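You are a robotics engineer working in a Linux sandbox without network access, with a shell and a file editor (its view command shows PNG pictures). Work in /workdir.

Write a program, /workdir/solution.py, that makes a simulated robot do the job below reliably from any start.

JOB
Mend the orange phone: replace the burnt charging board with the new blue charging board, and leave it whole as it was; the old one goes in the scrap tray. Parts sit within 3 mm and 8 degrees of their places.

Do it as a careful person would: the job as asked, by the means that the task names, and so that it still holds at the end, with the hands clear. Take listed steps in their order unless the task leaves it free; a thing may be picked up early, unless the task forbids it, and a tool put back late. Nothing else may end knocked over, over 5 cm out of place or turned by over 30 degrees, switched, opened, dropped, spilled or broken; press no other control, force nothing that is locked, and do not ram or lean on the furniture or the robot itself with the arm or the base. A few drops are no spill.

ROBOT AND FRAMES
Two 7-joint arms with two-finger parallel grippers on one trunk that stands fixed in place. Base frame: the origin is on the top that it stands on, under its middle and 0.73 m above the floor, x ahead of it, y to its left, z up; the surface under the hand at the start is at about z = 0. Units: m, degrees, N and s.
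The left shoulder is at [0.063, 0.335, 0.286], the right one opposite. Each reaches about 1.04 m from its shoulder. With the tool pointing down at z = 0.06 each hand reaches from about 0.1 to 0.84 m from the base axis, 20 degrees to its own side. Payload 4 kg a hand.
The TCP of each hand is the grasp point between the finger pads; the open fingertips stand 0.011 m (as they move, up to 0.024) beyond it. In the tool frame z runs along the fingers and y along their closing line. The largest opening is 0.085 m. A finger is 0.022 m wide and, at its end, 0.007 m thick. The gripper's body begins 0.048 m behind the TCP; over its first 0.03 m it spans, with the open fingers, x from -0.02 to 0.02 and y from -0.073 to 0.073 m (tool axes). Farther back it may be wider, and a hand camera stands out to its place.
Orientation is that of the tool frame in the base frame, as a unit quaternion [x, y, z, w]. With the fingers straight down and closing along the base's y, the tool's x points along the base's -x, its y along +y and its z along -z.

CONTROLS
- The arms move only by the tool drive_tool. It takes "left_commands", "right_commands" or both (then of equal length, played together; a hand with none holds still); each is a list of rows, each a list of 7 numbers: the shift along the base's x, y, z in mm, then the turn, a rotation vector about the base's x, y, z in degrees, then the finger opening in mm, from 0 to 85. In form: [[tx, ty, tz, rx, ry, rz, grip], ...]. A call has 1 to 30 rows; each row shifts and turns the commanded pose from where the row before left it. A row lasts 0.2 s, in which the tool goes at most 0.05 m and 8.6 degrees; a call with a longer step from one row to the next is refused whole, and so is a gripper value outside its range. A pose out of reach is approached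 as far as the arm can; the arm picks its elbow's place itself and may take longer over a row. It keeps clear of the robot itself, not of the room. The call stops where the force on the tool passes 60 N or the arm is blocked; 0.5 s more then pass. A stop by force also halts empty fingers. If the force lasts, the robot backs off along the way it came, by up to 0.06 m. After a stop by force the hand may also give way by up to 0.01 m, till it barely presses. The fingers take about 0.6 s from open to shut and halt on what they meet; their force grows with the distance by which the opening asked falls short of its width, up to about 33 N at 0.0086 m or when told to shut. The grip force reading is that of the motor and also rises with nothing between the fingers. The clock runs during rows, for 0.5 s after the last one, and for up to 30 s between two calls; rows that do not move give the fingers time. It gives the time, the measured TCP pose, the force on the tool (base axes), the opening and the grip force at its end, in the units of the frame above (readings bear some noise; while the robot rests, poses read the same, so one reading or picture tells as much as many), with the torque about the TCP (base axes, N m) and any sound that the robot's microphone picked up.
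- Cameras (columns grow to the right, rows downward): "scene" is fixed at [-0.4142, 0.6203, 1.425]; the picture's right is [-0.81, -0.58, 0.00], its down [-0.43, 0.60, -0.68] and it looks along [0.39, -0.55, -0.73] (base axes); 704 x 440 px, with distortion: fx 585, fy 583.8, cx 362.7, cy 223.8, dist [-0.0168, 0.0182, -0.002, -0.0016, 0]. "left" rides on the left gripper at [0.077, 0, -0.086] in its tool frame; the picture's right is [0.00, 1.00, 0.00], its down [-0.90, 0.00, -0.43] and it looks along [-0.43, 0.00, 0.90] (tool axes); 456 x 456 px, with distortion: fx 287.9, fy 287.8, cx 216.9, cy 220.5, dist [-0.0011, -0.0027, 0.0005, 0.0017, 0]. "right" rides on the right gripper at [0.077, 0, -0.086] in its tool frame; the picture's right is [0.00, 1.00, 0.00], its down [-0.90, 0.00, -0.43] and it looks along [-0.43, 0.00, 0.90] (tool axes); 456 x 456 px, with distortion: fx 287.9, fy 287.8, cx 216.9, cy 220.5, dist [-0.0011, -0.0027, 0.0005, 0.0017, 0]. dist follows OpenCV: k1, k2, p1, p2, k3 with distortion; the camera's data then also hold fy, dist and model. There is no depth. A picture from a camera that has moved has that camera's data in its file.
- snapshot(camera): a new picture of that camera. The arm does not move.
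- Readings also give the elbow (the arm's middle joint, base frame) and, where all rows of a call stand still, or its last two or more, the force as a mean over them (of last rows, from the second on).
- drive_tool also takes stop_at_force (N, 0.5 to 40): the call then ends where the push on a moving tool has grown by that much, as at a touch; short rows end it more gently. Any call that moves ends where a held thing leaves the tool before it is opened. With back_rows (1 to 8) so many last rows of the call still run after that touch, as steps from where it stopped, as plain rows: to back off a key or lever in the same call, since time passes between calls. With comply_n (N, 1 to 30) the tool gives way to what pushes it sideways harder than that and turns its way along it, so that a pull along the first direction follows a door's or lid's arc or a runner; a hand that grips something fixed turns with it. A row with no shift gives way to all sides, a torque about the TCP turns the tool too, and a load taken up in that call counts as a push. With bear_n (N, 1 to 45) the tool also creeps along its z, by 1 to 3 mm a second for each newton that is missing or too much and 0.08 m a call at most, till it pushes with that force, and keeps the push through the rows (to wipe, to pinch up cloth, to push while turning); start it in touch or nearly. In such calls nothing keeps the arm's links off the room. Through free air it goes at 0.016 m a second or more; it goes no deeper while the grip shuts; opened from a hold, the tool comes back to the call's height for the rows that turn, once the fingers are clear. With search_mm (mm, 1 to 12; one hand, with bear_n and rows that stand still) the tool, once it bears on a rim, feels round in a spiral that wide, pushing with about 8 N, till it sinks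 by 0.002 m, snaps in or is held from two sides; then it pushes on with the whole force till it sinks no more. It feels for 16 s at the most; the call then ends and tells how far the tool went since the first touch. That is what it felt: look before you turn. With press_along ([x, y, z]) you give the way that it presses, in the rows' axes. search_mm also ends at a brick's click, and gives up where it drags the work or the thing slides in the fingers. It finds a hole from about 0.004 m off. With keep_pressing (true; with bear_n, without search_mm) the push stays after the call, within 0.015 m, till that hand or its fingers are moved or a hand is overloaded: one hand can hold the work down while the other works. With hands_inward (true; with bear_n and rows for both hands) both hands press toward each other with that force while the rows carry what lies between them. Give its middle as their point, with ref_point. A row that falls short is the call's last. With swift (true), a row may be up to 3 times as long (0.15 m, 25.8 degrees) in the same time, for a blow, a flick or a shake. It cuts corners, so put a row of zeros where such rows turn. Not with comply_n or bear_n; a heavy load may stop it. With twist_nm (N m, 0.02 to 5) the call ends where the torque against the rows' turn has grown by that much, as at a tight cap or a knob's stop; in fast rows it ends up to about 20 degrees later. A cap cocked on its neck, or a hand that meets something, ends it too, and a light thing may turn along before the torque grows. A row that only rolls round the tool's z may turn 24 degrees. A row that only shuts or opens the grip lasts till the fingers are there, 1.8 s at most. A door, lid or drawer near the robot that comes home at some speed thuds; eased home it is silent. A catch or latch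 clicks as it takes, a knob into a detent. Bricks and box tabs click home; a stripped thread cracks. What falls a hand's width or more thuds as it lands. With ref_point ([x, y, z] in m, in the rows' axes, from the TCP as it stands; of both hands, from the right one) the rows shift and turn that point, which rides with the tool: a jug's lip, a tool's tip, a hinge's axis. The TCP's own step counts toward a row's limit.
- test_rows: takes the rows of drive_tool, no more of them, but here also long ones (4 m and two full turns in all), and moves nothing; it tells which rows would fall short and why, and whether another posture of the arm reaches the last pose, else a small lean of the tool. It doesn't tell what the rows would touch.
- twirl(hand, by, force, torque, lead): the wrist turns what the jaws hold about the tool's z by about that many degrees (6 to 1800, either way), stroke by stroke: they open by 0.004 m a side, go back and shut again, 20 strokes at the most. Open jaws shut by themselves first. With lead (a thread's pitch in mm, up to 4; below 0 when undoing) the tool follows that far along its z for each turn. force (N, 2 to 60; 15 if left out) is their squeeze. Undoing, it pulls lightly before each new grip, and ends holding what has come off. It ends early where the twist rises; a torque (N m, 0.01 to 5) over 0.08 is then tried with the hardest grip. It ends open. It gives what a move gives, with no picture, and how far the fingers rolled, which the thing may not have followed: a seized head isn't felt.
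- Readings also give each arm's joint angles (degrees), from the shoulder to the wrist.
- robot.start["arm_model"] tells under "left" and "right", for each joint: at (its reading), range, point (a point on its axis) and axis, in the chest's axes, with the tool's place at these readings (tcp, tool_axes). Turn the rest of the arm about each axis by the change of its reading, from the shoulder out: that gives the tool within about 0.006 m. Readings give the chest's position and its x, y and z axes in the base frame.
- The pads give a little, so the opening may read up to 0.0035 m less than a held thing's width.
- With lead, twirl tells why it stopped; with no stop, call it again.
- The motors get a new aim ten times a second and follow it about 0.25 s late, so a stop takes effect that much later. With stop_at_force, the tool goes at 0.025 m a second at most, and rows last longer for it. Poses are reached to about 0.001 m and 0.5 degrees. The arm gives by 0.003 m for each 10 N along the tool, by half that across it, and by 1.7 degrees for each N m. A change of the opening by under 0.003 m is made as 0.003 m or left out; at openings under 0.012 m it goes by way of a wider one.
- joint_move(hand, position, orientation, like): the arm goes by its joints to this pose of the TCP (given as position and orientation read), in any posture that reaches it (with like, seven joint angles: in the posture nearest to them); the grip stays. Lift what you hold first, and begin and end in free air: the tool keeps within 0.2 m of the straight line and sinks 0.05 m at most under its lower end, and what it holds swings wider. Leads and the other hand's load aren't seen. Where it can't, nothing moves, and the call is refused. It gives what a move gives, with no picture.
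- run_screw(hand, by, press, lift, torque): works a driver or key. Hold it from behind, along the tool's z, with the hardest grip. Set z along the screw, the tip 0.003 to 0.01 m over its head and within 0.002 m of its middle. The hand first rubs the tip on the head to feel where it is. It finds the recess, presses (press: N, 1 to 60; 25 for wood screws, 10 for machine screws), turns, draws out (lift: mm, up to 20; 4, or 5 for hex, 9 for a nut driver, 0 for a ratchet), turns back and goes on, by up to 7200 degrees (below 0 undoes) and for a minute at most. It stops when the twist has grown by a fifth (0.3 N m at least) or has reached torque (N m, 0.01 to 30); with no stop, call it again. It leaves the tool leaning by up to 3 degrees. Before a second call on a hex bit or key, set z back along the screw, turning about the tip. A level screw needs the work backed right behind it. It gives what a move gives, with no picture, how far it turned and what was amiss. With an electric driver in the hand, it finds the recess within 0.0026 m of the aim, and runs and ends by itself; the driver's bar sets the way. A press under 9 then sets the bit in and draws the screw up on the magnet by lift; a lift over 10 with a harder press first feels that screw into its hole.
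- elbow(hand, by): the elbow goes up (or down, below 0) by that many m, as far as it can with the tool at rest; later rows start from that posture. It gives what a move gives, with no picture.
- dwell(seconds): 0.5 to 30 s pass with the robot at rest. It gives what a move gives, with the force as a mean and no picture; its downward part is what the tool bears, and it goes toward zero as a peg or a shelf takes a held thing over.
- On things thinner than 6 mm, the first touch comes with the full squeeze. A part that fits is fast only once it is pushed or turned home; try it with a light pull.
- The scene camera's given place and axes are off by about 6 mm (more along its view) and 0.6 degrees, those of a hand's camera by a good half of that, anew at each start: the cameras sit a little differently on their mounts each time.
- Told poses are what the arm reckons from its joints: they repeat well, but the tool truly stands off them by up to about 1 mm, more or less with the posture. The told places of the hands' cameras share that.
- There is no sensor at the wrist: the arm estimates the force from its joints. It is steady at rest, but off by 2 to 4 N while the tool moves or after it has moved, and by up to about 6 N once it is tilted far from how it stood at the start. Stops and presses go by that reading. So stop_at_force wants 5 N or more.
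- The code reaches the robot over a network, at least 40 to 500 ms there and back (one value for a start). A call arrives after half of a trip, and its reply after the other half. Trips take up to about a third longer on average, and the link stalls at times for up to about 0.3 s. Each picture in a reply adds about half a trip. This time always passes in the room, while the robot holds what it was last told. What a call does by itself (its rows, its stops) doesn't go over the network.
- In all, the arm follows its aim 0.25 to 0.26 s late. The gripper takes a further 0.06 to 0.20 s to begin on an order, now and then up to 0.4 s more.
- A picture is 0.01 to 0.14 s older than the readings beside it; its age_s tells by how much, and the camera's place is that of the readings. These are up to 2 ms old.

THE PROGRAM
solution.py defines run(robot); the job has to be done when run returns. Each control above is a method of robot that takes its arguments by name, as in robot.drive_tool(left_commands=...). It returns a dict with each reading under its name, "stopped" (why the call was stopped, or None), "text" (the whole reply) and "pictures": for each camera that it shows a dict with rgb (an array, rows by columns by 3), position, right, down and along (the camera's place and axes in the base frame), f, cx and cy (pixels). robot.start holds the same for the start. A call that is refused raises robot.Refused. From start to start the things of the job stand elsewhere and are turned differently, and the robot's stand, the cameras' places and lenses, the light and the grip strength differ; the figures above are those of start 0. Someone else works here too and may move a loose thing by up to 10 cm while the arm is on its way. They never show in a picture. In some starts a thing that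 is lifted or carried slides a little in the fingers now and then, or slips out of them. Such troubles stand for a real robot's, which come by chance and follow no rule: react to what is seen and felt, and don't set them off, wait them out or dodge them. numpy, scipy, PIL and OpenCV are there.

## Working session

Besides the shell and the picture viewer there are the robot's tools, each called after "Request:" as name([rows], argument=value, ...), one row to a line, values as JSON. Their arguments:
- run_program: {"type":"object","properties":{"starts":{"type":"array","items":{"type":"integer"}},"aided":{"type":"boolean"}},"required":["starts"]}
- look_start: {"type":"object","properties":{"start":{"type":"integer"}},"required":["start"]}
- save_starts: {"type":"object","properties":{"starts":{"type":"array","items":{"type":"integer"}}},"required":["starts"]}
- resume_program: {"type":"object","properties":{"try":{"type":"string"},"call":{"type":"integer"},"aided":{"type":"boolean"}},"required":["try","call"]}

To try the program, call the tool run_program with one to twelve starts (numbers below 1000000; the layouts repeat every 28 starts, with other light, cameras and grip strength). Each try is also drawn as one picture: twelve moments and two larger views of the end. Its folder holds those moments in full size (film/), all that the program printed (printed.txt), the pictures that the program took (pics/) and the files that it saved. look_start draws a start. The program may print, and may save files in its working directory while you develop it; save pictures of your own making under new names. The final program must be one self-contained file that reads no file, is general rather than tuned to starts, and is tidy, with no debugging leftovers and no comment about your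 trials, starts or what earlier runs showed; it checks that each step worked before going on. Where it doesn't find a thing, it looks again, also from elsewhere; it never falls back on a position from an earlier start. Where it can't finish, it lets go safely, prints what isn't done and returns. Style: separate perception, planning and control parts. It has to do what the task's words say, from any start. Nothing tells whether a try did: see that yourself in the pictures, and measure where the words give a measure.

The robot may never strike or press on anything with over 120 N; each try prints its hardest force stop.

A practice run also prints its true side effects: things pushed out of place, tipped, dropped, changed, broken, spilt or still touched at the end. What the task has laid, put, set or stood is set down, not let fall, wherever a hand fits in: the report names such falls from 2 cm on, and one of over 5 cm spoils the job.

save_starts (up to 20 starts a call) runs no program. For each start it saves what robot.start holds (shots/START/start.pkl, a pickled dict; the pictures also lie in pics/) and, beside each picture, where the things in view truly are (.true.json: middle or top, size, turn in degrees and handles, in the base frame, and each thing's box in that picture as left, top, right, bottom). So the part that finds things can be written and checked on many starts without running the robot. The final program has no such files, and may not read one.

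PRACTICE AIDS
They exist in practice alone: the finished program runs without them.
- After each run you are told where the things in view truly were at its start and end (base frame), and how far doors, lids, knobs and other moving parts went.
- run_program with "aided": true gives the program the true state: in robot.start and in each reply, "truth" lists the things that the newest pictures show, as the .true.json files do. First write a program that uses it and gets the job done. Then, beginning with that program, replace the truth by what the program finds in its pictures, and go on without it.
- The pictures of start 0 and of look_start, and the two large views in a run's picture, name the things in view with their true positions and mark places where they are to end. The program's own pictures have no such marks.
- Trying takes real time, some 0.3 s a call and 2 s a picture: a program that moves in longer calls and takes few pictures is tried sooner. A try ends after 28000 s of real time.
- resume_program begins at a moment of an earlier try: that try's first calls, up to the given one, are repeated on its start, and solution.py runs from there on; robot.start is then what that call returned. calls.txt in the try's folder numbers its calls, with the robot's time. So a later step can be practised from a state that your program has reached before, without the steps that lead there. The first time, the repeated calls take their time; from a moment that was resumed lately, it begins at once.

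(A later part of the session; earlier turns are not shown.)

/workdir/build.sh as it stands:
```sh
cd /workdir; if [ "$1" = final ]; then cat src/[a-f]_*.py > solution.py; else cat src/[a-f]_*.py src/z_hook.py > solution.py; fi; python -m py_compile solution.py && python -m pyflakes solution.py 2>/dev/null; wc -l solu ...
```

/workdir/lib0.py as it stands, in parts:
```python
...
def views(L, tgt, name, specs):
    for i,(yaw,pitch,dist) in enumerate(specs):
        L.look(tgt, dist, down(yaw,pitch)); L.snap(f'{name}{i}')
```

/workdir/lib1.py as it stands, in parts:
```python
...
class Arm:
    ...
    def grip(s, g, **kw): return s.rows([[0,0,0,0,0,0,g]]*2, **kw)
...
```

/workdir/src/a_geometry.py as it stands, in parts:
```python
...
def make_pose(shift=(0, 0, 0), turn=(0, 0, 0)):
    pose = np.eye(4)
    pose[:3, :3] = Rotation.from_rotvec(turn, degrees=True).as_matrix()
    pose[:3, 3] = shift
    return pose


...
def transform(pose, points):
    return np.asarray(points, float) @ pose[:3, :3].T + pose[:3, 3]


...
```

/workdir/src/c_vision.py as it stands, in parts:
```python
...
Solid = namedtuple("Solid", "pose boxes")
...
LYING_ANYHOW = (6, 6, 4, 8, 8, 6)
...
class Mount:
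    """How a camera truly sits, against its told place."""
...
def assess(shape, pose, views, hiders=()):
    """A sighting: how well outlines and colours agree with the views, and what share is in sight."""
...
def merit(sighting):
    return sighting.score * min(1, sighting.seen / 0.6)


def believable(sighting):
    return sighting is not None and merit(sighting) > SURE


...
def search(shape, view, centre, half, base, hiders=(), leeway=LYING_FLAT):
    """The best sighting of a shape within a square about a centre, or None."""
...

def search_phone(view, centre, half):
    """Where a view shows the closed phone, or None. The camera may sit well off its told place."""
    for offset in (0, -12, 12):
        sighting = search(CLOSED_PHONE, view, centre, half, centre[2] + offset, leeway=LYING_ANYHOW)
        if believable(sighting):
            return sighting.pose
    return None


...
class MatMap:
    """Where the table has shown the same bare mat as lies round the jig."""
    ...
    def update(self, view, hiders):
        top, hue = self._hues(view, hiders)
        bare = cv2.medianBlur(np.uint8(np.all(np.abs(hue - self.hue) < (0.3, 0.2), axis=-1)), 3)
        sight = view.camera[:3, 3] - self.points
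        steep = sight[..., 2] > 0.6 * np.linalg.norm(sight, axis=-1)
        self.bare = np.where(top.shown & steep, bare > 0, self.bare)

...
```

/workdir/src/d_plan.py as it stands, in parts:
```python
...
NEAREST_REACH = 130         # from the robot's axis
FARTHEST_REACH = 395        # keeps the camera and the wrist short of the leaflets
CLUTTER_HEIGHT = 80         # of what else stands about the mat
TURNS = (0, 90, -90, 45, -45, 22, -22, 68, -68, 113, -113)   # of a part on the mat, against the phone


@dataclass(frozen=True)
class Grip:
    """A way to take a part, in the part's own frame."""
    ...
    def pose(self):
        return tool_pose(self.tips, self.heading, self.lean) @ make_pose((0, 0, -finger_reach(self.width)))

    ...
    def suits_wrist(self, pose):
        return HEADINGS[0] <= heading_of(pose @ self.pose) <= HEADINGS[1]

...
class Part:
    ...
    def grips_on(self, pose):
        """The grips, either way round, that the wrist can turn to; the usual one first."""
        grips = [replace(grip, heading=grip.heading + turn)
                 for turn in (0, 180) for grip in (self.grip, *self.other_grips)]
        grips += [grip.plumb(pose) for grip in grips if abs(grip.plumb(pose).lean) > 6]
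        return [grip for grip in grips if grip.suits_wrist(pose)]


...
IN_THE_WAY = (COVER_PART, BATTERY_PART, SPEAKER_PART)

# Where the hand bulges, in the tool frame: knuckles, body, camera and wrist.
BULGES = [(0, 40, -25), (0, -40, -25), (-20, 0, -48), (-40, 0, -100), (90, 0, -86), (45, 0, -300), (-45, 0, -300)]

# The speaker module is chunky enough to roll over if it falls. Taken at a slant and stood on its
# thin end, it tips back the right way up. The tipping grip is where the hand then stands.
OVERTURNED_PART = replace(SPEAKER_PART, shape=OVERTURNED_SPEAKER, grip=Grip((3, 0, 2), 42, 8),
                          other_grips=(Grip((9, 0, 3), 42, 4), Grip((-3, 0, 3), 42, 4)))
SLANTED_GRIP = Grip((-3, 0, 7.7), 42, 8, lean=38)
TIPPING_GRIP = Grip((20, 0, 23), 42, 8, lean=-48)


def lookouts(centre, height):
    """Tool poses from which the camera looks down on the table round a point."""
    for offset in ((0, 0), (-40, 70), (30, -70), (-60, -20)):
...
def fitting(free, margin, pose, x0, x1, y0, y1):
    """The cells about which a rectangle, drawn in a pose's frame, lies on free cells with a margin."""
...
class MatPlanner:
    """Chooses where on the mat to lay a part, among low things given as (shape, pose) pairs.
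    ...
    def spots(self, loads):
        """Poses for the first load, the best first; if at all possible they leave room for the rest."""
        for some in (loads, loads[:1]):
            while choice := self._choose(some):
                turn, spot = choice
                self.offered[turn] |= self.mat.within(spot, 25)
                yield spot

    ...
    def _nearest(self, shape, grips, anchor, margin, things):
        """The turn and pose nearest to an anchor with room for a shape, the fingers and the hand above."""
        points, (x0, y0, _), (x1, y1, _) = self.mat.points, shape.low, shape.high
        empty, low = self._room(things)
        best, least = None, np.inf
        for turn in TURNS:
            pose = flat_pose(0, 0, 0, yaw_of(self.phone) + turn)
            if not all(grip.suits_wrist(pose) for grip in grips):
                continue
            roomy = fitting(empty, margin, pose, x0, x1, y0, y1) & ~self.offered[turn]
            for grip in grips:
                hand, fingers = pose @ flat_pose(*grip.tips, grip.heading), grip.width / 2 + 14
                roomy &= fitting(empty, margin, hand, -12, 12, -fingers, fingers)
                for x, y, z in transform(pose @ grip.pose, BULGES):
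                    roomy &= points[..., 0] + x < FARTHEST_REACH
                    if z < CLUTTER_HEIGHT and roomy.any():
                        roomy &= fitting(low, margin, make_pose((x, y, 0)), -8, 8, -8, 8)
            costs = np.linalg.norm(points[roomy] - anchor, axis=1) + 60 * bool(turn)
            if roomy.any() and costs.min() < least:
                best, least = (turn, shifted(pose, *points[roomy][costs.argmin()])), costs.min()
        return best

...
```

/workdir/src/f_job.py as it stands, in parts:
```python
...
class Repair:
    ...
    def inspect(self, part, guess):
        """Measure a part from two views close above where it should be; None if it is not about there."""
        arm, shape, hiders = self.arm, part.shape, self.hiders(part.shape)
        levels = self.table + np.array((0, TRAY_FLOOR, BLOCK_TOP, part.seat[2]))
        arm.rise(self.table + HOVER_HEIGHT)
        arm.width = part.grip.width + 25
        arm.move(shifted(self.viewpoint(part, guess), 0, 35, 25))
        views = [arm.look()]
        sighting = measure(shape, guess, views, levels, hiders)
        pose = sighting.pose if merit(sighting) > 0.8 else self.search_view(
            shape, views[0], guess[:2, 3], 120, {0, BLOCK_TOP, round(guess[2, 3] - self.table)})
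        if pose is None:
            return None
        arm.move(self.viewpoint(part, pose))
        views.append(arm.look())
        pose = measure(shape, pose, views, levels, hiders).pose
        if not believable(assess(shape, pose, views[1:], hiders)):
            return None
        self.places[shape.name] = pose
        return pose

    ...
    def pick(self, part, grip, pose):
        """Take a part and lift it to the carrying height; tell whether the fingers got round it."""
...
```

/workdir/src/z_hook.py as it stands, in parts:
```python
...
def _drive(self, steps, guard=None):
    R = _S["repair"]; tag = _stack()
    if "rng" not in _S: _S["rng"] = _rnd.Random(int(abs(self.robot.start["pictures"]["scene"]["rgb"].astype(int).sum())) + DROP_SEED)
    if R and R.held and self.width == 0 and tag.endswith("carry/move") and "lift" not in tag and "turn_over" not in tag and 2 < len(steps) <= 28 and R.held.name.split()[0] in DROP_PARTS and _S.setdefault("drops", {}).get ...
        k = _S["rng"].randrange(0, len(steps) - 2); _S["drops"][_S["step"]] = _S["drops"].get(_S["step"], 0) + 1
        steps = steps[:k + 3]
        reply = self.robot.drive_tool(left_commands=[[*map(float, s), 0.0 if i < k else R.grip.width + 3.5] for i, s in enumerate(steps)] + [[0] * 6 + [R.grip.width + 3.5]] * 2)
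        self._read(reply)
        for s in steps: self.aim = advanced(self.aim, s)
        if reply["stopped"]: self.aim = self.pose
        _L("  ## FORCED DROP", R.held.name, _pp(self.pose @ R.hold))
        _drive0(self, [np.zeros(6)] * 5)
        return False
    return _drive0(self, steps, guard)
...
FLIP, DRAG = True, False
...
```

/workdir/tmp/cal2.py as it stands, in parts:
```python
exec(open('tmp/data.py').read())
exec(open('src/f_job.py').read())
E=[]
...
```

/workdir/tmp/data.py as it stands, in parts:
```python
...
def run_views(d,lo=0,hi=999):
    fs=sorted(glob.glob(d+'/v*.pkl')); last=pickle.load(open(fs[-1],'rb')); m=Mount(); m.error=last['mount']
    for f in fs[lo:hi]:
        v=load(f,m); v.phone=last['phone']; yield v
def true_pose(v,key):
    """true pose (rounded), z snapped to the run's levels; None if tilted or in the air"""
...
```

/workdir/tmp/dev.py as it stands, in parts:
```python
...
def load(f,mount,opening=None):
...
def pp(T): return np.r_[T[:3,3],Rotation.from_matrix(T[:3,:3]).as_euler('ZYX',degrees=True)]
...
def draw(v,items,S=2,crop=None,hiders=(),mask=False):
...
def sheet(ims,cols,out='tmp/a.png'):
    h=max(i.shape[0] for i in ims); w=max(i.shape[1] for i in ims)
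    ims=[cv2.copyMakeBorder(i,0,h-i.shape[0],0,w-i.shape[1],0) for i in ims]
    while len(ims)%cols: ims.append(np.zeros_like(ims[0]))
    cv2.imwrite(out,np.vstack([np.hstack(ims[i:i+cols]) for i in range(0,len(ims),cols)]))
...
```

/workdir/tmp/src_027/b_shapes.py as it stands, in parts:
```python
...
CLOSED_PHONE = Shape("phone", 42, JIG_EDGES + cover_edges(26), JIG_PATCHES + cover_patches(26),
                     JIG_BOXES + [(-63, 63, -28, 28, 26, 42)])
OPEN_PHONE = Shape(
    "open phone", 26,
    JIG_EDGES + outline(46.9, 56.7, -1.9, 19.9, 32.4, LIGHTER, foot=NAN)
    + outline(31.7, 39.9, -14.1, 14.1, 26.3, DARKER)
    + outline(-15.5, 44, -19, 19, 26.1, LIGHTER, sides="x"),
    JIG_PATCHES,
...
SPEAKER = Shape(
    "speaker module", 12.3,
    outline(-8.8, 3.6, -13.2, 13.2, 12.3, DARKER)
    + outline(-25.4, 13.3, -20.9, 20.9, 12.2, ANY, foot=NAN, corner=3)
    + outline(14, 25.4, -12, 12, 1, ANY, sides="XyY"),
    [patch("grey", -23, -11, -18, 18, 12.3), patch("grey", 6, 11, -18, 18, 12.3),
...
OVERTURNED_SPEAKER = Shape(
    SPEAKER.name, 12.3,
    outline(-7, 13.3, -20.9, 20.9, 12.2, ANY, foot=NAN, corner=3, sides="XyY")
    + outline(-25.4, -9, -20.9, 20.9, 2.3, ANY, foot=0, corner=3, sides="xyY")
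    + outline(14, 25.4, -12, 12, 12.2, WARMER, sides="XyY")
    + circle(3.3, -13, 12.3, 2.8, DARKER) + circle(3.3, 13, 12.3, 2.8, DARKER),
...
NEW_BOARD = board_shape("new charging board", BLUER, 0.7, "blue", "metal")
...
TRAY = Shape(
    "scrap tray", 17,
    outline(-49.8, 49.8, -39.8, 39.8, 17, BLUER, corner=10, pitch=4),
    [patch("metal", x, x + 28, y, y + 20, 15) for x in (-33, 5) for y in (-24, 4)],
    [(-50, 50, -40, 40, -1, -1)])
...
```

```bash
cd /workdir && python - <<'E'
import glob,re,collections
out=collections.defaultdict(list)
for f in sorted(glob.glob('runs/02[3-9]*/log.txt')+glob.glob('runs/03*/log.txt')):
    L=open(f).read().split('\n')
    for a,b in zip(L,L[1:]):
        if 'merit' in a and a.endswith('inspect') and '>> inspect' in b and 'None' not in b:
            n=[float(x) for x in re.findall(r'-?\d+\.\d*',b)[:6]]; m=a.split(); mer=float(m[1])*min(1,float(m[2])/.6)
            name=b.split("'")[1].split()[0]; tilt=max(abs(n[4]),abs(n[5]))
            out[name,tilt>6].append((round(mer,2),f[5:16].replace('_start','_'),round(tilt)))
for k,v in sorted(out.items()):
    v.sort(); u=[]; [u.append(x) for x in v if x[1] not in [y[1] for y in u]]; print(k,len(v),'median',v[len(v)//2][0],u[:7])
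E
```

```text
('back', False) 198 median 0.98 [(0.93, '026_67', 0), (0.94, '030_76', 0), (0.94, '032_80', 0), (0.96, '025_56', 0), (0.96, '026_61', 0), (0.96, '027_68', 0), (0.96, '029_69', 0)]
('back', True) 5 median 0.98 [(0.95, '025_56', 11), (0.98, '025_57', 23), (0.98, '025_59', 8)]
('battery', False) 241 median 0.97 [(0.91, '031_79', 0), (0.92, '023_54', 0), (0.93, '023_44', 0), (0.93, '023_52', 0), (0.93, '025_57', 0), (0.93, '026_67', 0), (0.93, '027_68', 0)]
('battery', True) 15 median 0.97 [(0.95, '023_45', 15), (0.97, '026_43', 20), (0.99, '025_56', 10), (0.99, '025_58', 9), (0.99, '033_76', 10)]
('burnt', False) 53 median 0.97 [(0.88, '023_44', 0), (0.91, '026_63', 0), (0.93, '026_64', 0), (0.94, '026_65', 0), (0.94, '030_77', 0), (0.95, '023_51', 0), (0.95, '026_66', 0)]
('new', False) 126 median 0.94 [(0.66, '025_57', 0), (0.83, '023_52', 0), (0.85, '023_47', 0), (0.86, '023_48', 0), (0.88, '023_44', 0), (0.88, '031_70', 0), (0.89, '023_43', 0)]
('new', True) 6 median 0.69 [(0.66, '025_57', 15)]
('speaker', False) 337 median 0.96 [(0.8, '033_76', 0), (0.81, '031_76', 0), (0.82, '025_59', 0), (0.83, '026_61', 0), (0.83, '026_63', 0), (0.83, '030_72', 0), (0.84, '027_51', 0)]
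('speaker', True) 70 median 0.88 [(0.65, '033_78', 22), (0.72, '033_71', 22), (0.72, '033_82', 21), (0.73, '033_81', 22), (0.82, '027_59', 17), (0.85, '030_72', 25), (0.9, '027_51', 8)]
```

```bash
cd /workdir && python - <<'E'
def rep(old,new,cnt=1):
    global s
    assert s.count(old)==cnt,(old,s.count(old)); s=s.replace(old,new)
p='src/d_plan.py'; s=open(p).read()
rep('''FARTHEST_REACH = 395        # keeps the camera and the wrist short of the leaflets
''','')
rep('''# Where the hand bulges, in the tool frame: knuckles, body, camera and wrist.
BULGES = [(0, 40, -25), (0, -40, -25), (-20, 0, -48), (-40, 0, -100), (90, 0, -86), (45, 0, -300), (-45, 0, -300)]

''','')
rep('''@dataclass(frozen=True)
class Grip:''','''# Where the hand bulges, in the tool frame: knuckles, body, camera and wrist.
BULGES = [(0, 40, -25), (0, -40, -25), (-20, 0, -48), (-40, 0, -100), (90, 0, -86),
          (45, 0, -300), (-45, 0, -300)]


def room_ahead(tool):
    """How far the hand could go on along x before the leaflets, which lean back from the mat's far edge."""
    x, _, z = transform(tool, BULGES).T
    return (325 + 0.7 * z - x).min()


@dataclass(frozen=True)
class Grip:''')
rep('''CLUTTER_HEIGHT = 80         # of what else stands about the mat
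TURNS = (0, 90, -90, 45, -45, 22, -22, 68, -68, 113, -113)   # of a part on the mat, against the phone

''','''CLUTTER_HEIGHT = 80         # of what else stands about the mat
TURNS = (0, 90, -90, 45, -45, 22, -22, 68, -68, 113, -113)      # of a part on the mat, against the phone
''')
rep('''        return [grip for grip in grips if grip.suits_wrist(pose)]''','''        return sorted((grip for grip in grips if grip.suits_wrist(pose)),
                      key=lambda grip: room_ahead(pose @ grip.pose) < -15)''')
rep('''"""The grips, either way round, that the wrist can turn to; the usual one first."""''','''"""The grips, either way round, that the wrist can turn to; the usual and safe ones first."""''')
rep('''                roomy &= fitting(empty, margin, hand, -12, 12, -fingers, fingers)
                for x, y, z in transform(pose @ grip.pose, BULGES):
                    roomy &= points[..., 0] + x < FARTHEST_REACH
''','''                roomy &= fitting(empty, margin, hand, -12, 12, -fingers, fingers)
                roomy &= points[..., 0] < room_ahead(pose @ grip.pose)
                for x, y, z in transform(pose @ grip.pose, BULGES):
''')
open(p,'w').write(s)

p='src/c_vision.py'; s=open(p).read()
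rep('''def search_phone(''','''def confirms(view, shape, pose, hiders):
    """Whether a close view bears out a pose. The speaker module looks much alike from both sides."""
    sighting = assess(shape, pose, [view], hiders)
    if shape is SPEAKER and merit(sighting) < 0.8:
        rival = search(OVERTURNED_SPEAKER, view, pose[:2, 3], 20, pose[2, 3], hiders, LYING_ANYHOW)
        if rival and merit(rival) > merit(sighting):
            return False
    return believable(sighting)


def search_phone(''')
open(p,'w').write(s)
p='src/f_job.py'; s=open(p).read()
rep('''believable(assess(shape, pose, views[1:], hiders))''','''confirms(views[1], shape, pose, hiders)''')
open(p,'w').write(s)
E
cat > tmp/t.py <<'E'
exec(open('tmp/data.py').read())
import re
for r in ('033_start71','033_start78','033_start81','033_start82','033_start76','027_start59'):
    L=open(f'runs/{r}/log.txt').read().split('\n'); fs=sorted(glob.glob(f'runs/{r}/v*.pkl')); m=Mount(); m.error=pickle.load(open(fs[-1],'rb'))['mount']; k=0
    for a,b,c in zip(L,L[1:],L[2:]):
        if 'VIEW' in a and b.endswith('inspect') and ">> inspect ('speaker" in c and 'None' not in c and float(b.split()[1])<0.84 and k<3:
            k+=1; n=[float(x) for x in re.findall(r'-?\d+\.\d*',c)[:6]]; P=make_pose(n[:3],Rotation.from_euler('ZYX',n[3:],degrees=True).as_rotvec(degrees=True))
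            v=load(fs[int(a.split()[1])-1],m); H=[Solid(v.d['phone'],OPEN_PHONE.boxes)]
            rv=search(OVERTURNED_SPEAKER,v,P[:2,3],20,P[2,3],H,LYING_ANYHOW)
            print(r,b.split()[1],np.round(n),round(merit(assess(SPEAKER,P,[v],H)),2),'rival',rv and round(merit(rv),2),confirms(v,SPEAKER,P,H))
E
python tmp/t.py; cat > tmp/spots.py <<'E'
exec(open('tmp/data.py').read())
ims=[]; seen=set()
for d in sorted(sum([glob.glob(a) for a in sys.argv[1:]],[])):
    k=int(d.split('start')[1])%28
    if k in seen or len(glob.glob(d+'/v*.pkl'))<10: continue
    v=next((v for v in run_views(d,5,14) if 'survey' in v.d['tag']),None)
    if v is None or true_pose(v,'tray') is None or true_pose(v,'new blue') is None: continue
    seen.add(k); ph=v.phone
    mat=MatMap(v,ph); mat.update(v,[Solid(ph,CLOSED_PHONE.boxes)])
    others=[(OPEN_PHONE,ph),(TRAY,true_pose(v,'tray')),(NEW_BOARD,true_pose(v,'new blue'))]
    t=time.time(); laid=[]; ms=[]
    for i in range(3):
        pl=MatPlanner(ph,mat,others+laid); ns=pl._nearest
        def f(*a):
            global last; last=a[3]; return ns(*a)
        pl._nearest=f
        s=next(pl.spots([(p.shape,{p.grip}) for p in IN_THE_WAY[i:]]),None); ms.append(last)
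        if s is None: print('NONE'); break
        laid.append((IN_THE_WAY[i].shape,s))
    print(k,f"{time.time()-t:.1f}s",ms,*[pp(s)[[0,1,3]].round().astype(int) for _,s in laid])
    ims.append(draw(v,laid,S=0.6,crop=(230,170,200)))
sheet(ims,7)
E
python tmp/spots.py 'runs/02[3-6]_*' 'runs/03[0-3]*'
```

```text
033_start71 0.72 [ 257.  -46.    0. -158.  -22.    1.] 0.72 rival 0.95 False
033_start71 0.72 [ 257.  -46.    0. -157.  -22.    1.] 0.72 rival 0.93 False
033_start71 0.73 [ 273.  -37.    0. -157.  -22.    1.] 0.73 rival 0.89 False
033_start78 0.65 [ 156. -185.   -1.   90.  -22.    0.] 0.65 rival 0.94 False
033_start81 0.73 [ 307. -111.    0. -179.  -22.    2.] 0.73 rival 0.89 False
033_start82 0.72 [ 309. -195.    1. -180.  -21.    2.] 0.72 rival 0.89 False
033_start76 0.80 [174. -45.   4. -90.  -0.   0.] 0.18 rival 0.94 False
027_start59 0.83 [ 160. -273.   33.   -3.  -17.    2.] 0.83 rival 0.53 True
027_start59 0.82 [ 160. -273.   32.   -4.  -17.    1.] 0.82 rival 0.49 True
15 6.4s [9, 9, 12] [150 -68   0] [ 288 -113    0] [267 -41  68]
16 1.7s [12, 12, 12] [144 -86   0] [ 195 -176    0] [ 120 -176    0]
17 1.3s [12, 12, 12] [147 -92   0] [ 129 -179    0] [ 255 -176    0]
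18 1.3s [12, 12, 12] [ 141 -173    0] [ 312 -188    0] [180 -92   0]
19 1.1s [12, 12, 12] [144 -89   0] [ 252 -176    0] [ 129 -179    0]
20 1.0s [12, 12, 12] [ 152 -152   90] [257 -65   0] [173 -44  90]
21 1.1s [12, 12, 12] [202 -61   0] [ 307 -178    0] [ 310 -103    0]
22 1.0s [12, 12, 12] [ 140 -112    0] [ 293 -178    0] [ 155 -184   90]
23 1.6s [9, 12, 12] [ 282 -173    0] [ 123 -179    0] [ 120 -104    0]
24 1.5s [12, 12, 12] [188 -59   0] [ 296 -110    0] [ 308 -191    0]
25 1.2s [12, 12, 12] [174 -62   0] [ 312 -191    0] [ 309 -116    0]
26 1.3s [12, 12, 12] [ 153 -173    0] [ 312 -188    0] [183 -92   0]
27 1.0s [12, 12, 12] [ 156 -173    0] [180 -92   0] [105 -92   0]
0 1.3s [12, 12, 12] [ 291 -170    0] [258 -89   0] [150 -80   0]
1 1.0s [12, 12, 12] [ 144 -101    0] [ 252 -179    0] [ 114 -179  -45]
2 1.2s [12, 12, 12] [ 282 -173    0] [ 117 -176    0] [ 123 -101    0]
3 1.4s [12, 12, 12] [156 -65   0] [267 -86   0] [ 213 -176    0]
4 1.2s [12, 12, 12] [ 144 -101    0] [ 282 -176    0] [ 132 -188   90]
5 1.1s [12, 12, 12] [195 -65   0] [ 315 -191   45] [300 -62   0]
6 1.1s [12, 12, 12] [144 -98   0] [ 258 -179    0] [ 126 -185   90]
7 1.5s [9, 12, 12] [ 273 -155   90] [ 132 -176    0] [285 -44  68]
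8 1.2s [12, 12, 12] [ 140 -170    0] [ 311 -191    0] [182 -89   0]
9 1.2s [12, 12, 12] [ 142 -158    0] [ 304 -182    0] [181 -77   0]
10 0.9s [12, 12, 12] [ 165 -170    0] [177 -89   0] [105 -89   0]
11 1.0s [12, 12, 12] [ 144 -101    0] [ 252 -176    0] [ 120 -182   45]
14 1.5s [12, 12, 12] [142 -83   0] [ 181 -179    0] [ 106 -179    0]
```

```bash
cd /workdir && sed -i 's/^DROP_CHANCE = .*/DROP_CHANCE = 0.55/; s/^FLIP, DRAG = .*/FLIP, DRAG = False, False/; s/^DROP_SEED, DROP_MAX.*/DROP_SEED, DROP_MAX, DROP_PARTS = 0, 1, ("back", "battery", "speaker")/; s/ and "lift" not in tag and "turn_over" not in tag/ and ("lift" not in tag or _S["rng"].random() < 0.35) and "turn_over" not in tag/' src/z_hook.py && sh build.sh
```

```text
1500 solution.py
```

Request:
run_program(starts=[84,85,86,87,88,89,90,91], aided=true)

```text
start 84: the program ran to its end; ended at 521 s after 268 calls; force stops 0; side effects: none; picture: runs/034_start84/film.png
truly, at the start (base frame, m): new blue charging board middle [0.195, -0.141, 0.018], turned -105.0 degrees; orange back cover middle [0.195, -0.275, 0.034], turned -90.0 degrees; scrap top [0.091, -0.177, 0.004], turned -93.0 degrees; leaflet middle [0.499, -0.122, 0.133], turned -83.0 degrees; leaflet middle [0.464, -0.73, 0.133], turned -90.0 degrees; steel barrel middle [0.24, 0.085, 0.037], turned -90.0 degrees; green round cell middle [0.242, -0.54, 0.037], turned -90.0 degrees; green round cell middle [0.242, -0.584, 0.037], turned -90.0 degrees; green round cell middle [0.242, -0.496, 0.037], turned -90.0 degrees; brass nozzle middle [0.42, 0.13, 0.019], turned -90.0 degrees; knurled ring nut middle [0.33, 0.145, 0.014], turned -90.0 degrees; white rest block middle [0.195, -0.141, 0.007], turned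 -105.0 degrees; wooden cell block middle [0.22, -0.54, 0.008], turned -90.0 degrees; mica sleeve middle [0.24, 0.155, 0.025], turned -90.0 degrees; perforated heat guard middle [0.42, 0.215, 0.016], turned -90.0 degrees; orange insulating ring middle [0.33, 0.225, 0.004], turned -90.0 degrees
truly, at the end (base frame, m): orange back cover middle [0.195, -0.275, 0.034], turned -90.0 degrees; burnt charging board middle [0.092, -0.178, 0.008], turned -90.0 degrees; scrap top [0.091, -0.177, 0.004], turned -93.0 degrees; white rest block middle [0.195, -0.141, 0.007], turned -105.0 degrees; scrap tray middle [0.091, -0.177, 0.009], turned -93.0 degrees; green round cell middle [0.198, -0.496, 0.037], turned -90.0 degrees; green round cell middle [0.242, -0.496, 0.037], turned -90.0 degrees; yellow cell spacer middle [0.065, -0.48, 0.011], turned -90.0 degrees; green round cell middle [0.198, -0.54, 0.037], turned -90.0 degrees; green round cell middle [0.242, -0.54, 0.037], turned -90.0 degrees; wooden cell block middle [0.22, -0.54, 0.008], turned -90.0 degrees; green round cell middle [0.198, -0.584, 0.037], turned -90.0 degrees; green round cell middle [0.242, -0.584, 0.037], turned -90.0 degrees; leaflet middle [0.499, -0.122, 0.133], turned -83.0 degrees; leaflet middle [0.464, -0.73, 0.133], turned -90.0 degrees; black bottom cap middle [0.065, -0.595, 0.009], turned -90.0 degrees
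Trying again: the speaker module slipped out of the fingers.
Trying again: the speaker module slipped out of the fingers.
Trying again: the back cover slipped out of the fingers.
The phone is mended.

start 85: the program ran to its end; ended at 676 s after 337 calls; force stops 0; side effects: none; picture: runs/034_start85/film.png
truly, at the start (base frame, m): new blue charging board middle [0.186, -0.177, 0.018], turned -81.0 degrees; orange back cover middle [0.195, -0.275, 0.034], turned -90.0 degrees; scrap top [0.265, -0.065, 0.004], turned -90.0 degrees; leaflet middle [0.464, -0.73, 0.133], turned -90.0 degrees; leaflet middle [0.442, -0.155, 0.133], turned -86.0 degrees; green round cell middle [0.242, -0.54, 0.037], turned -90.0 degrees; green round cell middle [0.242, -0.496, 0.037], turned -90.0 degrees; green round cell middle [0.242, -0.584, 0.037], turned -90.0 degrees; green round cell middle [0.198, -0.54, 0.037], turned -90.0 degrees; green round cell middle [0.198, -0.496, 0.037], turned -90.0 degrees; green round cell middle [0.198, -0.584, 0.037], turned -90.0 degrees; brass nozzle middle [0.42, 0.13, 0.019], turned -90.0 degrees; wooden cell block middle [0.22, -0.54, 0.008], turned -90.0 degrees; knurled ring nut middle [0.33, 0.145, 0.014], turned -90.0 degrees; steel barrel middle [0.24, 0.085, 0.037], turned -90.0 degrees; scrap tray middle [0.265, -0.065, 0.009], turned -90.0 degrees
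truly, at the end (base frame, m): orange back cover middle [0.195, -0.275, 0.034], turned -90.0 degrees; burnt charging board middle [0.265, -0.067, 0.008], turned -90.0 degrees; white rest block middle [0.186, -0.177, 0.007], turned -81.0 degrees; green round cell middle [0.198, -0.496, 0.037], turned -90.0 degrees; green round cell middle [0.242, -0.496, 0.037], turned -90.0 degrees; scrap tray middle [0.265, -0.065, 0.009], turned -90.0 degrees; leaflet middle [0.442, -0.155, 0.133], turned -86.0 degrees; yellow cell spacer middle [0.065, -0.48, 0.011], turned -90.0 degrees; green round cell middle [0.198, -0.54, 0.037], turned -90.0 degrees; green round cell middle [0.242, -0.54, 0.037], turned -90.0 degrees; wooden cell block middle [0.22, -0.54, 0.008], turned -90.0 degrees; green round cell middle [0.198, -0.584, 0.037], turned -90.0 degrees; green round cell middle [0.242, -0.584, 0.037], turned -90.0 degrees; leaflet middle [0.464, -0.73, 0.133], turned -90.0 degrees; black bottom cap middle [0.065, -0.595, 0.009], turned -90.0 degrees
Trying again: the back cover slipped out of the fingers.
Trying again: the speaker module slipped out of the fingers.
Trying again: the battery slipped out of the fingers.
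The phone is mended.

start 86: the program ran to its end; ended at 576 s after 316 calls; force stops 0; side effects: none; picture: runs/034_start86/film.png
truly, at the start (base frame, m): new blue charging board middle [0.182, -0.155, 0.018], turned -76.0 degrees; orange back cover middle [0.195, -0.275, 0.034], turned -90.0 degrees; scrap top [0.265, -0.065, 0.004], turned -90.0 degrees; leaflet middle [0.468, -0.149, 0.133], turned -81.0 degrees; green round cell middle [0.242, -0.496, 0.037], turned -90.0 degrees; green round cell middle [0.242, -0.54, 0.037], turned -90.0 degrees; green round cell middle [0.242, -0.584, 0.037], turned -90.0 degrees; green round cell middle [0.198, -0.496, 0.037], turned -90.0 degrees; brass nozzle middle [0.42, 0.13, 0.019], turned -90.0 degrees; green round cell middle [0.198, -0.54, 0.037], turned -90.0 degrees; green round cell middle [0.198, -0.584, 0.037], turned -90.0 degrees; leaflet middle [0.464, -0.73, 0.133], turned -90.0 degrees; wooden cell block middle [0.22, -0.54, 0.008], turned -90.0 degrees; perforated heat guard middle [0.42, 0.215, 0.016], turned -90.0 degrees; knurled ring nut middle [0.33, 0.145, 0.014], turned -90.0 degrees; scrap tray middle [0.265, -0.065, 0.009], turned -90.0 degrees
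truly, at the end (base frame, m): orange back cover middle [0.195, -0.275, 0.034], turned -90.0 degrees; white rest block middle [0.183, -0.147, 0.007], turned -80.0 degrees; green round cell middle [0.198, -0.496, 0.037], turned -90.0 degrees; green round cell middle [0.242, -0.496, 0.037], turned -90.0 degrees; scrap tray middle [0.265, -0.065, 0.009], turned -90.0 degrees; yellow cell spacer middle [0.065, -0.48, 0.011], turned -90.0 degrees; green round cell middle [0.198, -0.54, 0.037], turned -90.0 degrees; green round cell middle [0.242, -0.54, 0.037], turned -90.0 degrees; leaflet middle [0.468, -0.149, 0.133], turned -81.0 degrees; wooden cell block middle [0.22, -0.54, 0.008], turned -90.0 degrees; green round cell middle [0.198, -0.584, 0.037], turned -90.0 degrees; green round cell middle [0.242, -0.584, 0.037], turned -90.0 degrees; leaflet middle [0.464, -0.73, 0.133], turned -90.0 degrees; black bottom cap middle [0.065, -0.595, 0.009], turned -90.0 degrees
Trying again: the battery slipped out of the fingers.
Trying again: the battery slipped out of the fingers.
Trying again: the battery needs a fresh grip.
The phone is mended.

start 87: the program ran to its end; ended at 444 s after 255 calls; force stops 0; side effects: none; picture: runs/034_start87/film.png
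truly, at the start (base frame, m): new blue charging board middle [0.28, -0.169, 0.018], turned -72.0 degrees; orange back cover middle [0.195, -0.275, 0.034], turned -90.0 degrees; scrap top [0.105, -0.167, 0.004], turned -36.0 degrees; leaflet middle [0.464, -0.73, 0.133], turned -90.0 degrees; leaflet middle [0.457, -0.162, 0.133], turned -85.0 degrees; green round cell middle [0.242, -0.584, 0.037], turned -90.0 degrees; white rest block middle [0.28, -0.169, 0.007], turned -72.0 degrees; steel barrel middle [0.24, 0.085, 0.037], turned -90.0 degrees; green round cell middle [0.242, -0.54, 0.037], turned -90.0 degrees; brass nozzle middle [0.42, 0.13, 0.019], turned -90.0 degrees; green round cell middle [0.242, -0.496, 0.037], turned -90.0 degrees; knurled ring nut middle [0.33, 0.145, 0.014], turned -90.0 degrees; green round cell middle [0.198, -0.584, 0.037], turned -90.0 degrees; green round cell middle [0.198, -0.54, 0.037], turned -90.0 degrees; wooden cell block middle [0.22, -0.54, 0.008], turned -90.0 degrees; mica sleeve middle [0.24, 0.155, 0.025], turned -90.0 degrees
truly, at the end (base frame, m): orange back cover middle [0.195, -0.275, 0.034], turned -90.0 degrees; burnt charging board middle [0.104, -0.169, 0.008], turned -90.0 degrees; scrap top [0.105, -0.167, 0.004], turned -36.0 degrees; white rest block middle [0.28, -0.169, 0.007], turned -72.0 degrees; scrap tray middle [0.105, -0.167, 0.009], turned -36.0 degrees; green round cell middle [0.198, -0.496, 0.037], turned -90.0 degrees; green round cell middle [0.242, -0.496, 0.037], turned -90.0 degrees; leaflet middle [0.457, -0.162, 0.133], turned -85.0 degrees; yellow cell spacer middle [0.065, -0.48, 0.011], turned -90.0 degrees; green round cell middle [0.198, -0.54, 0.037], turned -90.0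 degrees; green round cell middle [0.242, -0.54, 0.037], turned -90.0 degrees; wooden cell block middle [0.22, -0.54, 0.008], turned -90.0 degrees; green round cell middle [0.198, -0.584, 0.037], turned -90.0 degrees; green round cell middle [0.242, -0.584, 0.037], turned -90.0 degrees; leaflet middle [0.464, -0.73, 0.133], turned -90.0 degrees; black bottom cap middle [0.065, -0.595, 0.009], turned -90.0 degrees
Trying again: the speaker module slipped out of the fingers.
Trying again: the back cover slipped out of the fingers.
The phone is mended.

start 88: the program ran to its end; ended at 581 s after 320 calls; force stops 0; side effects: none; picture: runs/034_start88/film.png
truly, at the start (base frame, m): new blue charging board middle [0.209, -0.174, 0.018], turned -115.0 degrees; orange back cover middle [0.195, -0.275, 0.034], turned -90.0 degrees; scrap top [0.265, -0.065, 0.004], turned -90.0 degrees; leaflet middle [0.478, -0.131, 0.133], turned -107.0 degrees; leaflet middle [0.464, -0.73, 0.133], turned -90.0 degrees; green round cell middle [0.242, -0.584, 0.037], turned -90.0 degrees; green round cell middle [0.242, -0.54, 0.037], turned -90.0 degrees; green round cell middle [0.242, -0.496, 0.037], turned -90.0 degrees; green round cell middle [0.198, -0.584, 0.037], turned -90.0 degrees; green round cell middle [0.198, -0.54, 0.037], turned -90.0 degrees; wooden cell block middle [0.22, -0.54, 0.008], turned -90.0 degrees; brass nozzle middle [0.42, 0.13, 0.019], turned -90.0 degrees; scrap tray middle [0.265, -0.065, 0.009], turned -90.0 degrees; knurled ring nut middle [0.33, 0.145, 0.014], turned -90.0 degrees; perforated heat guard middle [0.42, 0.215, 0.016], turned -90.0 degrees
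truly, at the end (base frame, m): orange back cover middle [0.195, -0.275, 0.034], turned -90.0 degrees; burnt charging board middle [0.266, -0.067, 0.008], turned -90.0 degrees; scrap top [0.265, -0.065, 0.004], turned -90.0 degrees; white rest block middle [0.207, -0.144, 0.007], turned -104.0 degrees; green round cell middle [0.198, -0.496, 0.037], turned -90.0 degrees; green round cell middle [0.242, -0.496, 0.037], turned -90.0 degrees; scrap tray middle [0.265, -0.065, 0.009], turned -90.0 degrees; yellow cell spacer middle [0.065, -0.48, 0.011], turned -90.0 degrees; green round cell middle [0.198, -0.54, 0.037], turned -90.0 degrees; green round cell middle [0.242, -0.54, 0.037], turned -90.0 degrees; wooden cell block middle [0.22, -0.54, 0.008], turned -90.0 degrees; leaflet middle [0.478, -0.131, 0.133], turned -107.0 degrees; green round cell middle [0.198, -0.584, 0.037], turned -90.0 degrees; green round cell middle [0.242, -0.584, 0.037], turned -90.0 degrees; leaflet middle [0.464, -0.73, 0.133], turned -90.0 degrees; black bottom cap middle [0.065, -0.595, 0.009], turned -90.0 degrees
Trying again: the back cover slipped out of the fingers.
Trying again: something lies where the back cover was to go.
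Trying again: the battery slipped out of the fingers.
The phone is mended.

start 89: the program ran to its end; ended at 985 s after 494 calls; force stops 0; side effects: none; picture: runs/034_start89/film.png
truly, at the start (base frame, m): new blue charging board middle [0.268, -0.135, 0.018], turned -120.0 degrees; orange back cover middle [0.195, -0.275, 0.034], turned -90.0 degrees; scrap top [0.134, -0.166, 0.004], turned 104.0 degrees; leaflet middle [0.492, -0.142, 0.133], turned -90.0 degrees; green round cell middle [0.242, -0.496, 0.037], turned -90.0 degrees; green round cell middle [0.242, -0.54, 0.037], turned -90.0 degrees; leaflet middle [0.464, -0.73, 0.133], turned -90.0 degrees; green round cell middle [0.242, -0.584, 0.037], turned -90.0 degrees; green round cell middle [0.198, -0.496, 0.037], turned -90.0 degrees; green round cell middle [0.198, -0.54, 0.037], turned -90.0 degrees; wooden cell block middle [0.22, -0.54, 0.008], turned -90.0 degrees; brass nozzle middle [0.42, 0.13, 0.019], turned -90.0 degrees; white rest block middle [0.268, -0.135, 0.007], turned -120.0 degrees; knurled ring nut middle [0.33, 0.145, 0.014], turned -90.0 degrees; perforated heat guard middle [0.42, 0.215, 0.016], turned -90.0 degrees; steel barrel middle [0.24, 0.085, 0.037], turned -90.0 degrees
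truly, at the end (base frame, m): orange back cover middle [0.195, -0.275, 0.034], turned -90.0 degrees; burnt charging board middle [0.134, -0.165, 0.008], turned -90.0 degrees; scrap top [0.134, -0.166, 0.004], turned 104.0 degrees; scrap tray middle [0.134, -0.166, 0.009], turned 104.0 degrees; white rest block middle [0.268, -0.135, 0.007], turned -120.0 degrees; green round cell middle [0.198, -0.496, 0.037], turned -90.0 degrees; green round cell middle [0.242, -0.496, 0.037], turned -90.0 degrees; yellow cell spacer middle [0.065, -0.48, 0.011], turned -90.0 degrees; green round cell middle [0.198, -0.54, 0.037], turned -90.0 degrees; green round cell middle [0.242, -0.54, 0.037], turned -90.0 degrees; wooden cell block middle [0.22, -0.54, 0.008], turned -90.0 degrees; leaflet middle [0.492, -0.142, 0.133], turned -90.0 degrees; green round cell middle [0.198, -0.584, 0.037], turned -90.0 degrees; green round cell middle [0.242, -0.584, 0.037], turned -90.0 degrees; leaflet middle [0.464, -0.73, 0.133], turned -90.0 degrees; black bottom cap middle [0.065, -0.595, 0.009], turned -90.0 degrees
Trying again: the back cover slipped out of the fingers.
Trying again: the battery slipped out of the fingers.
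Trying again: the battery slipped out of the fingers.
Trying again: the speaker module slipped out of the fingers.
Trying again: the speaker module slipped out of the fingers.
Trying again: the speaker module does not go into its place.
Trying again: the speaker module needs a fresh grip.
Trying again: the battery slipped out of the fingers.
The phone is mended.

start 90: the program ran to its end; ended at 412 s after 234 calls; force stops 0; side effects: none; picture: runs/034_start90/film.png
truly, at the start (base frame, m): new blue charging board middle [0.196, -0.171, 0.018], turned -89.0 degrees; orange back cover middle [0.195, -0.275, 0.034], turned -90.0 degrees; scrap top [0.265, -0.065, 0.004], turned -90.0 degrees; leaflet middle [0.492, -0.131, 0.133], turned -98.0 degrees; leaflet middle [0.464, -0.73, 0.133], turned -90.0 degrees; green round cell middle [0.242, -0.496, 0.037], turned -90.0 degrees; green round cell middle [0.242, -0.54, 0.037], turned -90.0 degrees; green round cell middle [0.242, -0.584, 0.037], turned -90.0 degrees; green round cell middle [0.198, -0.496, 0.037], turned -90.0 degrees; green round cell middle [0.198, -0.54, 0.037], turned -90.0 degrees; wooden cell block middle [0.22, -0.54, 0.008], turned -90.0 degrees; green round cell middle [0.198, -0.584, 0.037], turned -90.0 degrees; scrap tray middle [0.265, -0.065, 0.009], turned -90.0 degrees; steel barrel middle [0.24, 0.085, 0.037], turned -90.0 degrees; brass nozzle middle [0.42, 0.13, 0.019], turned -90.0 degrees; white rest block middle [0.196, -0.171, 0.007], turned -89.0 degrees
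truly, at the end (base frame, m): orange back cover middle [0.195, -0.275, 0.034], turned -90.0 degrees; white rest block middle [0.196, -0.171, 0.007], turned -89.0 degrees; green round cell middle [0.198, -0.496, 0.037], turned -90.0 degrees; green round cell middle [0.242, -0.496, 0.037], turned -90.0 degrees; yellow cell spacer middle [0.065, -0.48, 0.011], turned -90.0 degrees; green round cell middle [0.198, -0.54, 0.037], turned -90.0 degrees; green round cell middle [0.242, -0.54, 0.037], turned -90.0 degrees; wooden cell block middle [0.22, -0.54, 0.008], turned -90.0 degrees; leaflet middle [0.492, -0.131, 0.133], turned -98.0 degrees; green round cell middle [0.198, -0.584, 0.037], turned -90.0 degrees; green round cell middle [0.242, -0.584, 0.037], turned -90.0 degrees; leaflet middle [0.464, -0.73, 0.133], turned -90.0 degrees; black bottom cap middle [0.065, -0.595, 0.009], turned -90.0 degrees
Trying again: the battery slipped out of the fingers.
The phone is mended.

start 91: the program ran to its end; ended at 694 s after 330 calls; force stops 0; side effects: none; picture: runs/034_start91/film.png
truly, at the start (base frame, m): new blue charging board middle [0.197, -0.181, 0.018], turned -84.0 degrees; orange back cover middle [0.195, -0.275, 0.034], turned -90.0 degrees; scrap top [0.184, -0.085, 0.004], turned -8.0 degrees; leaflet middle [0.433, -0.173, 0.133], turned -93.0 degrees; green round cell middle [0.242, -0.54, 0.037], turned -90.0 degrees; green round cell middle [0.242, -0.496, 0.037], turned -90.0 degrees; green round cell middle [0.242, -0.584, 0.037], turned -90.0 degrees; green round cell middle [0.198, -0.54, 0.037], turned -90.0 degrees; green round cell middle [0.198, -0.496, 0.037], turned -90.0 degrees; green round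 cell middle [0.198, -0.584, 0.037], turned -90.0 degrees; leaflet middle [0.464, -0.73, 0.133], turned -90.0 degrees; steel barrel middle [0.24, 0.085, 0.037], turned -90.0 degrees; wooden cell block middle [0.22, -0.54, 0.008], turned -90.0 degrees; brass nozzle middle [0.42, 0.13, 0.019], turned -90.0 degrees; scrap tray middle [0.184, -0.085, 0.009], turned -8.0 degrees; knurled ring nut middle [0.33, 0.145, 0.014], turned -90.0 degrees
truly, at the end (base frame, m): orange back cover middle [0.195, -0.275, 0.034], turned -90.0 degrees; burnt charging board middle [0.184, -0.084, 0.008], turned -90.0 degrees; scrap top [0.184, -0.084, 0.004], turned -7.0 degrees; white rest block middle [0.189, -0.157, 0.007], turned -90.0 degrees; scrap tray middle [0.184, -0.084, 0.009], turned -7.0 degrees; green round cell middle [0.198, -0.496, 0.037], turned -90.0 degrees; green round cell middle [0.242, -0.496, 0.037], turned -90.0 degrees; leaflet middle [0.433, -0.173, 0.133], turned -93.0 degrees; yellow cell spacer middle [0.065, -0.48, 0.011], turned -90.0 degrees; green round cell middle [0.198, -0.54, 0.037], turned -90.0 degrees; green round cell middle [0.242, -0.54, 0.037], turned -90.0 degrees; wooden cell block middle [0.22, -0.54, 0.008], turned -90.0 degrees; green round cell middle [0.198, -0.584, 0.037], turned -90.0 degrees; green round cell middle [0.242, -0.584, 0.037], turned -90.0 degrees; leaflet middle [0.464, -0.73, 0.133], turned -90.0 degrees; black bottom cap middle [0.065, -0.595, 0.009], turned -90.0 degrees
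Trying again: the back cover slipped out of the fingers.
Trying again: the battery slipped out of the fingers.
Trying again: the speaker module slipped out of the fingers.
Trying again: the speaker module slipped out of the fingers.
Trying again: the back cover slipped out of the fingers.
The phone is mended.
```

```bash
cd /workdir && for d in runs/034_*; do echo $d drops $(grep -c "FORCED" $d/log.txt) drags $(grep -c "## DRAG" $d/log.txt) missed $(grep -c "pick.*False" $d/log.txt) flips $(grep -c "pick.*True, (-3, 0, 7.7" $d/log.txt) reach $(grep -c "out of reach" $d/log.txt); done
```

```text
runs/034_start84 drops 3 drags 0 missed 0 flips 0 reach 0
runs/034_start85 drops 3 drags 1 missed 1 flips 1 reach 0
runs/034_start86 drops 2 drags 2 missed 2 flips 0 reach 0
runs/034_start87 drops 2 drags 0 missed 0 flips 0 reach 0
runs/034_start88 drops 2 drags 1 missed 1 flips 0 reach 0
runs/034_start89 drops 4 drags 1 missed 1 flips 1 reach 0
runs/034_start90 drops 1 drags 0 missed 0 flips 0 reach 0
runs/034_start91 drops 5 drags 1 missed 1 flips 0 reach 0
```

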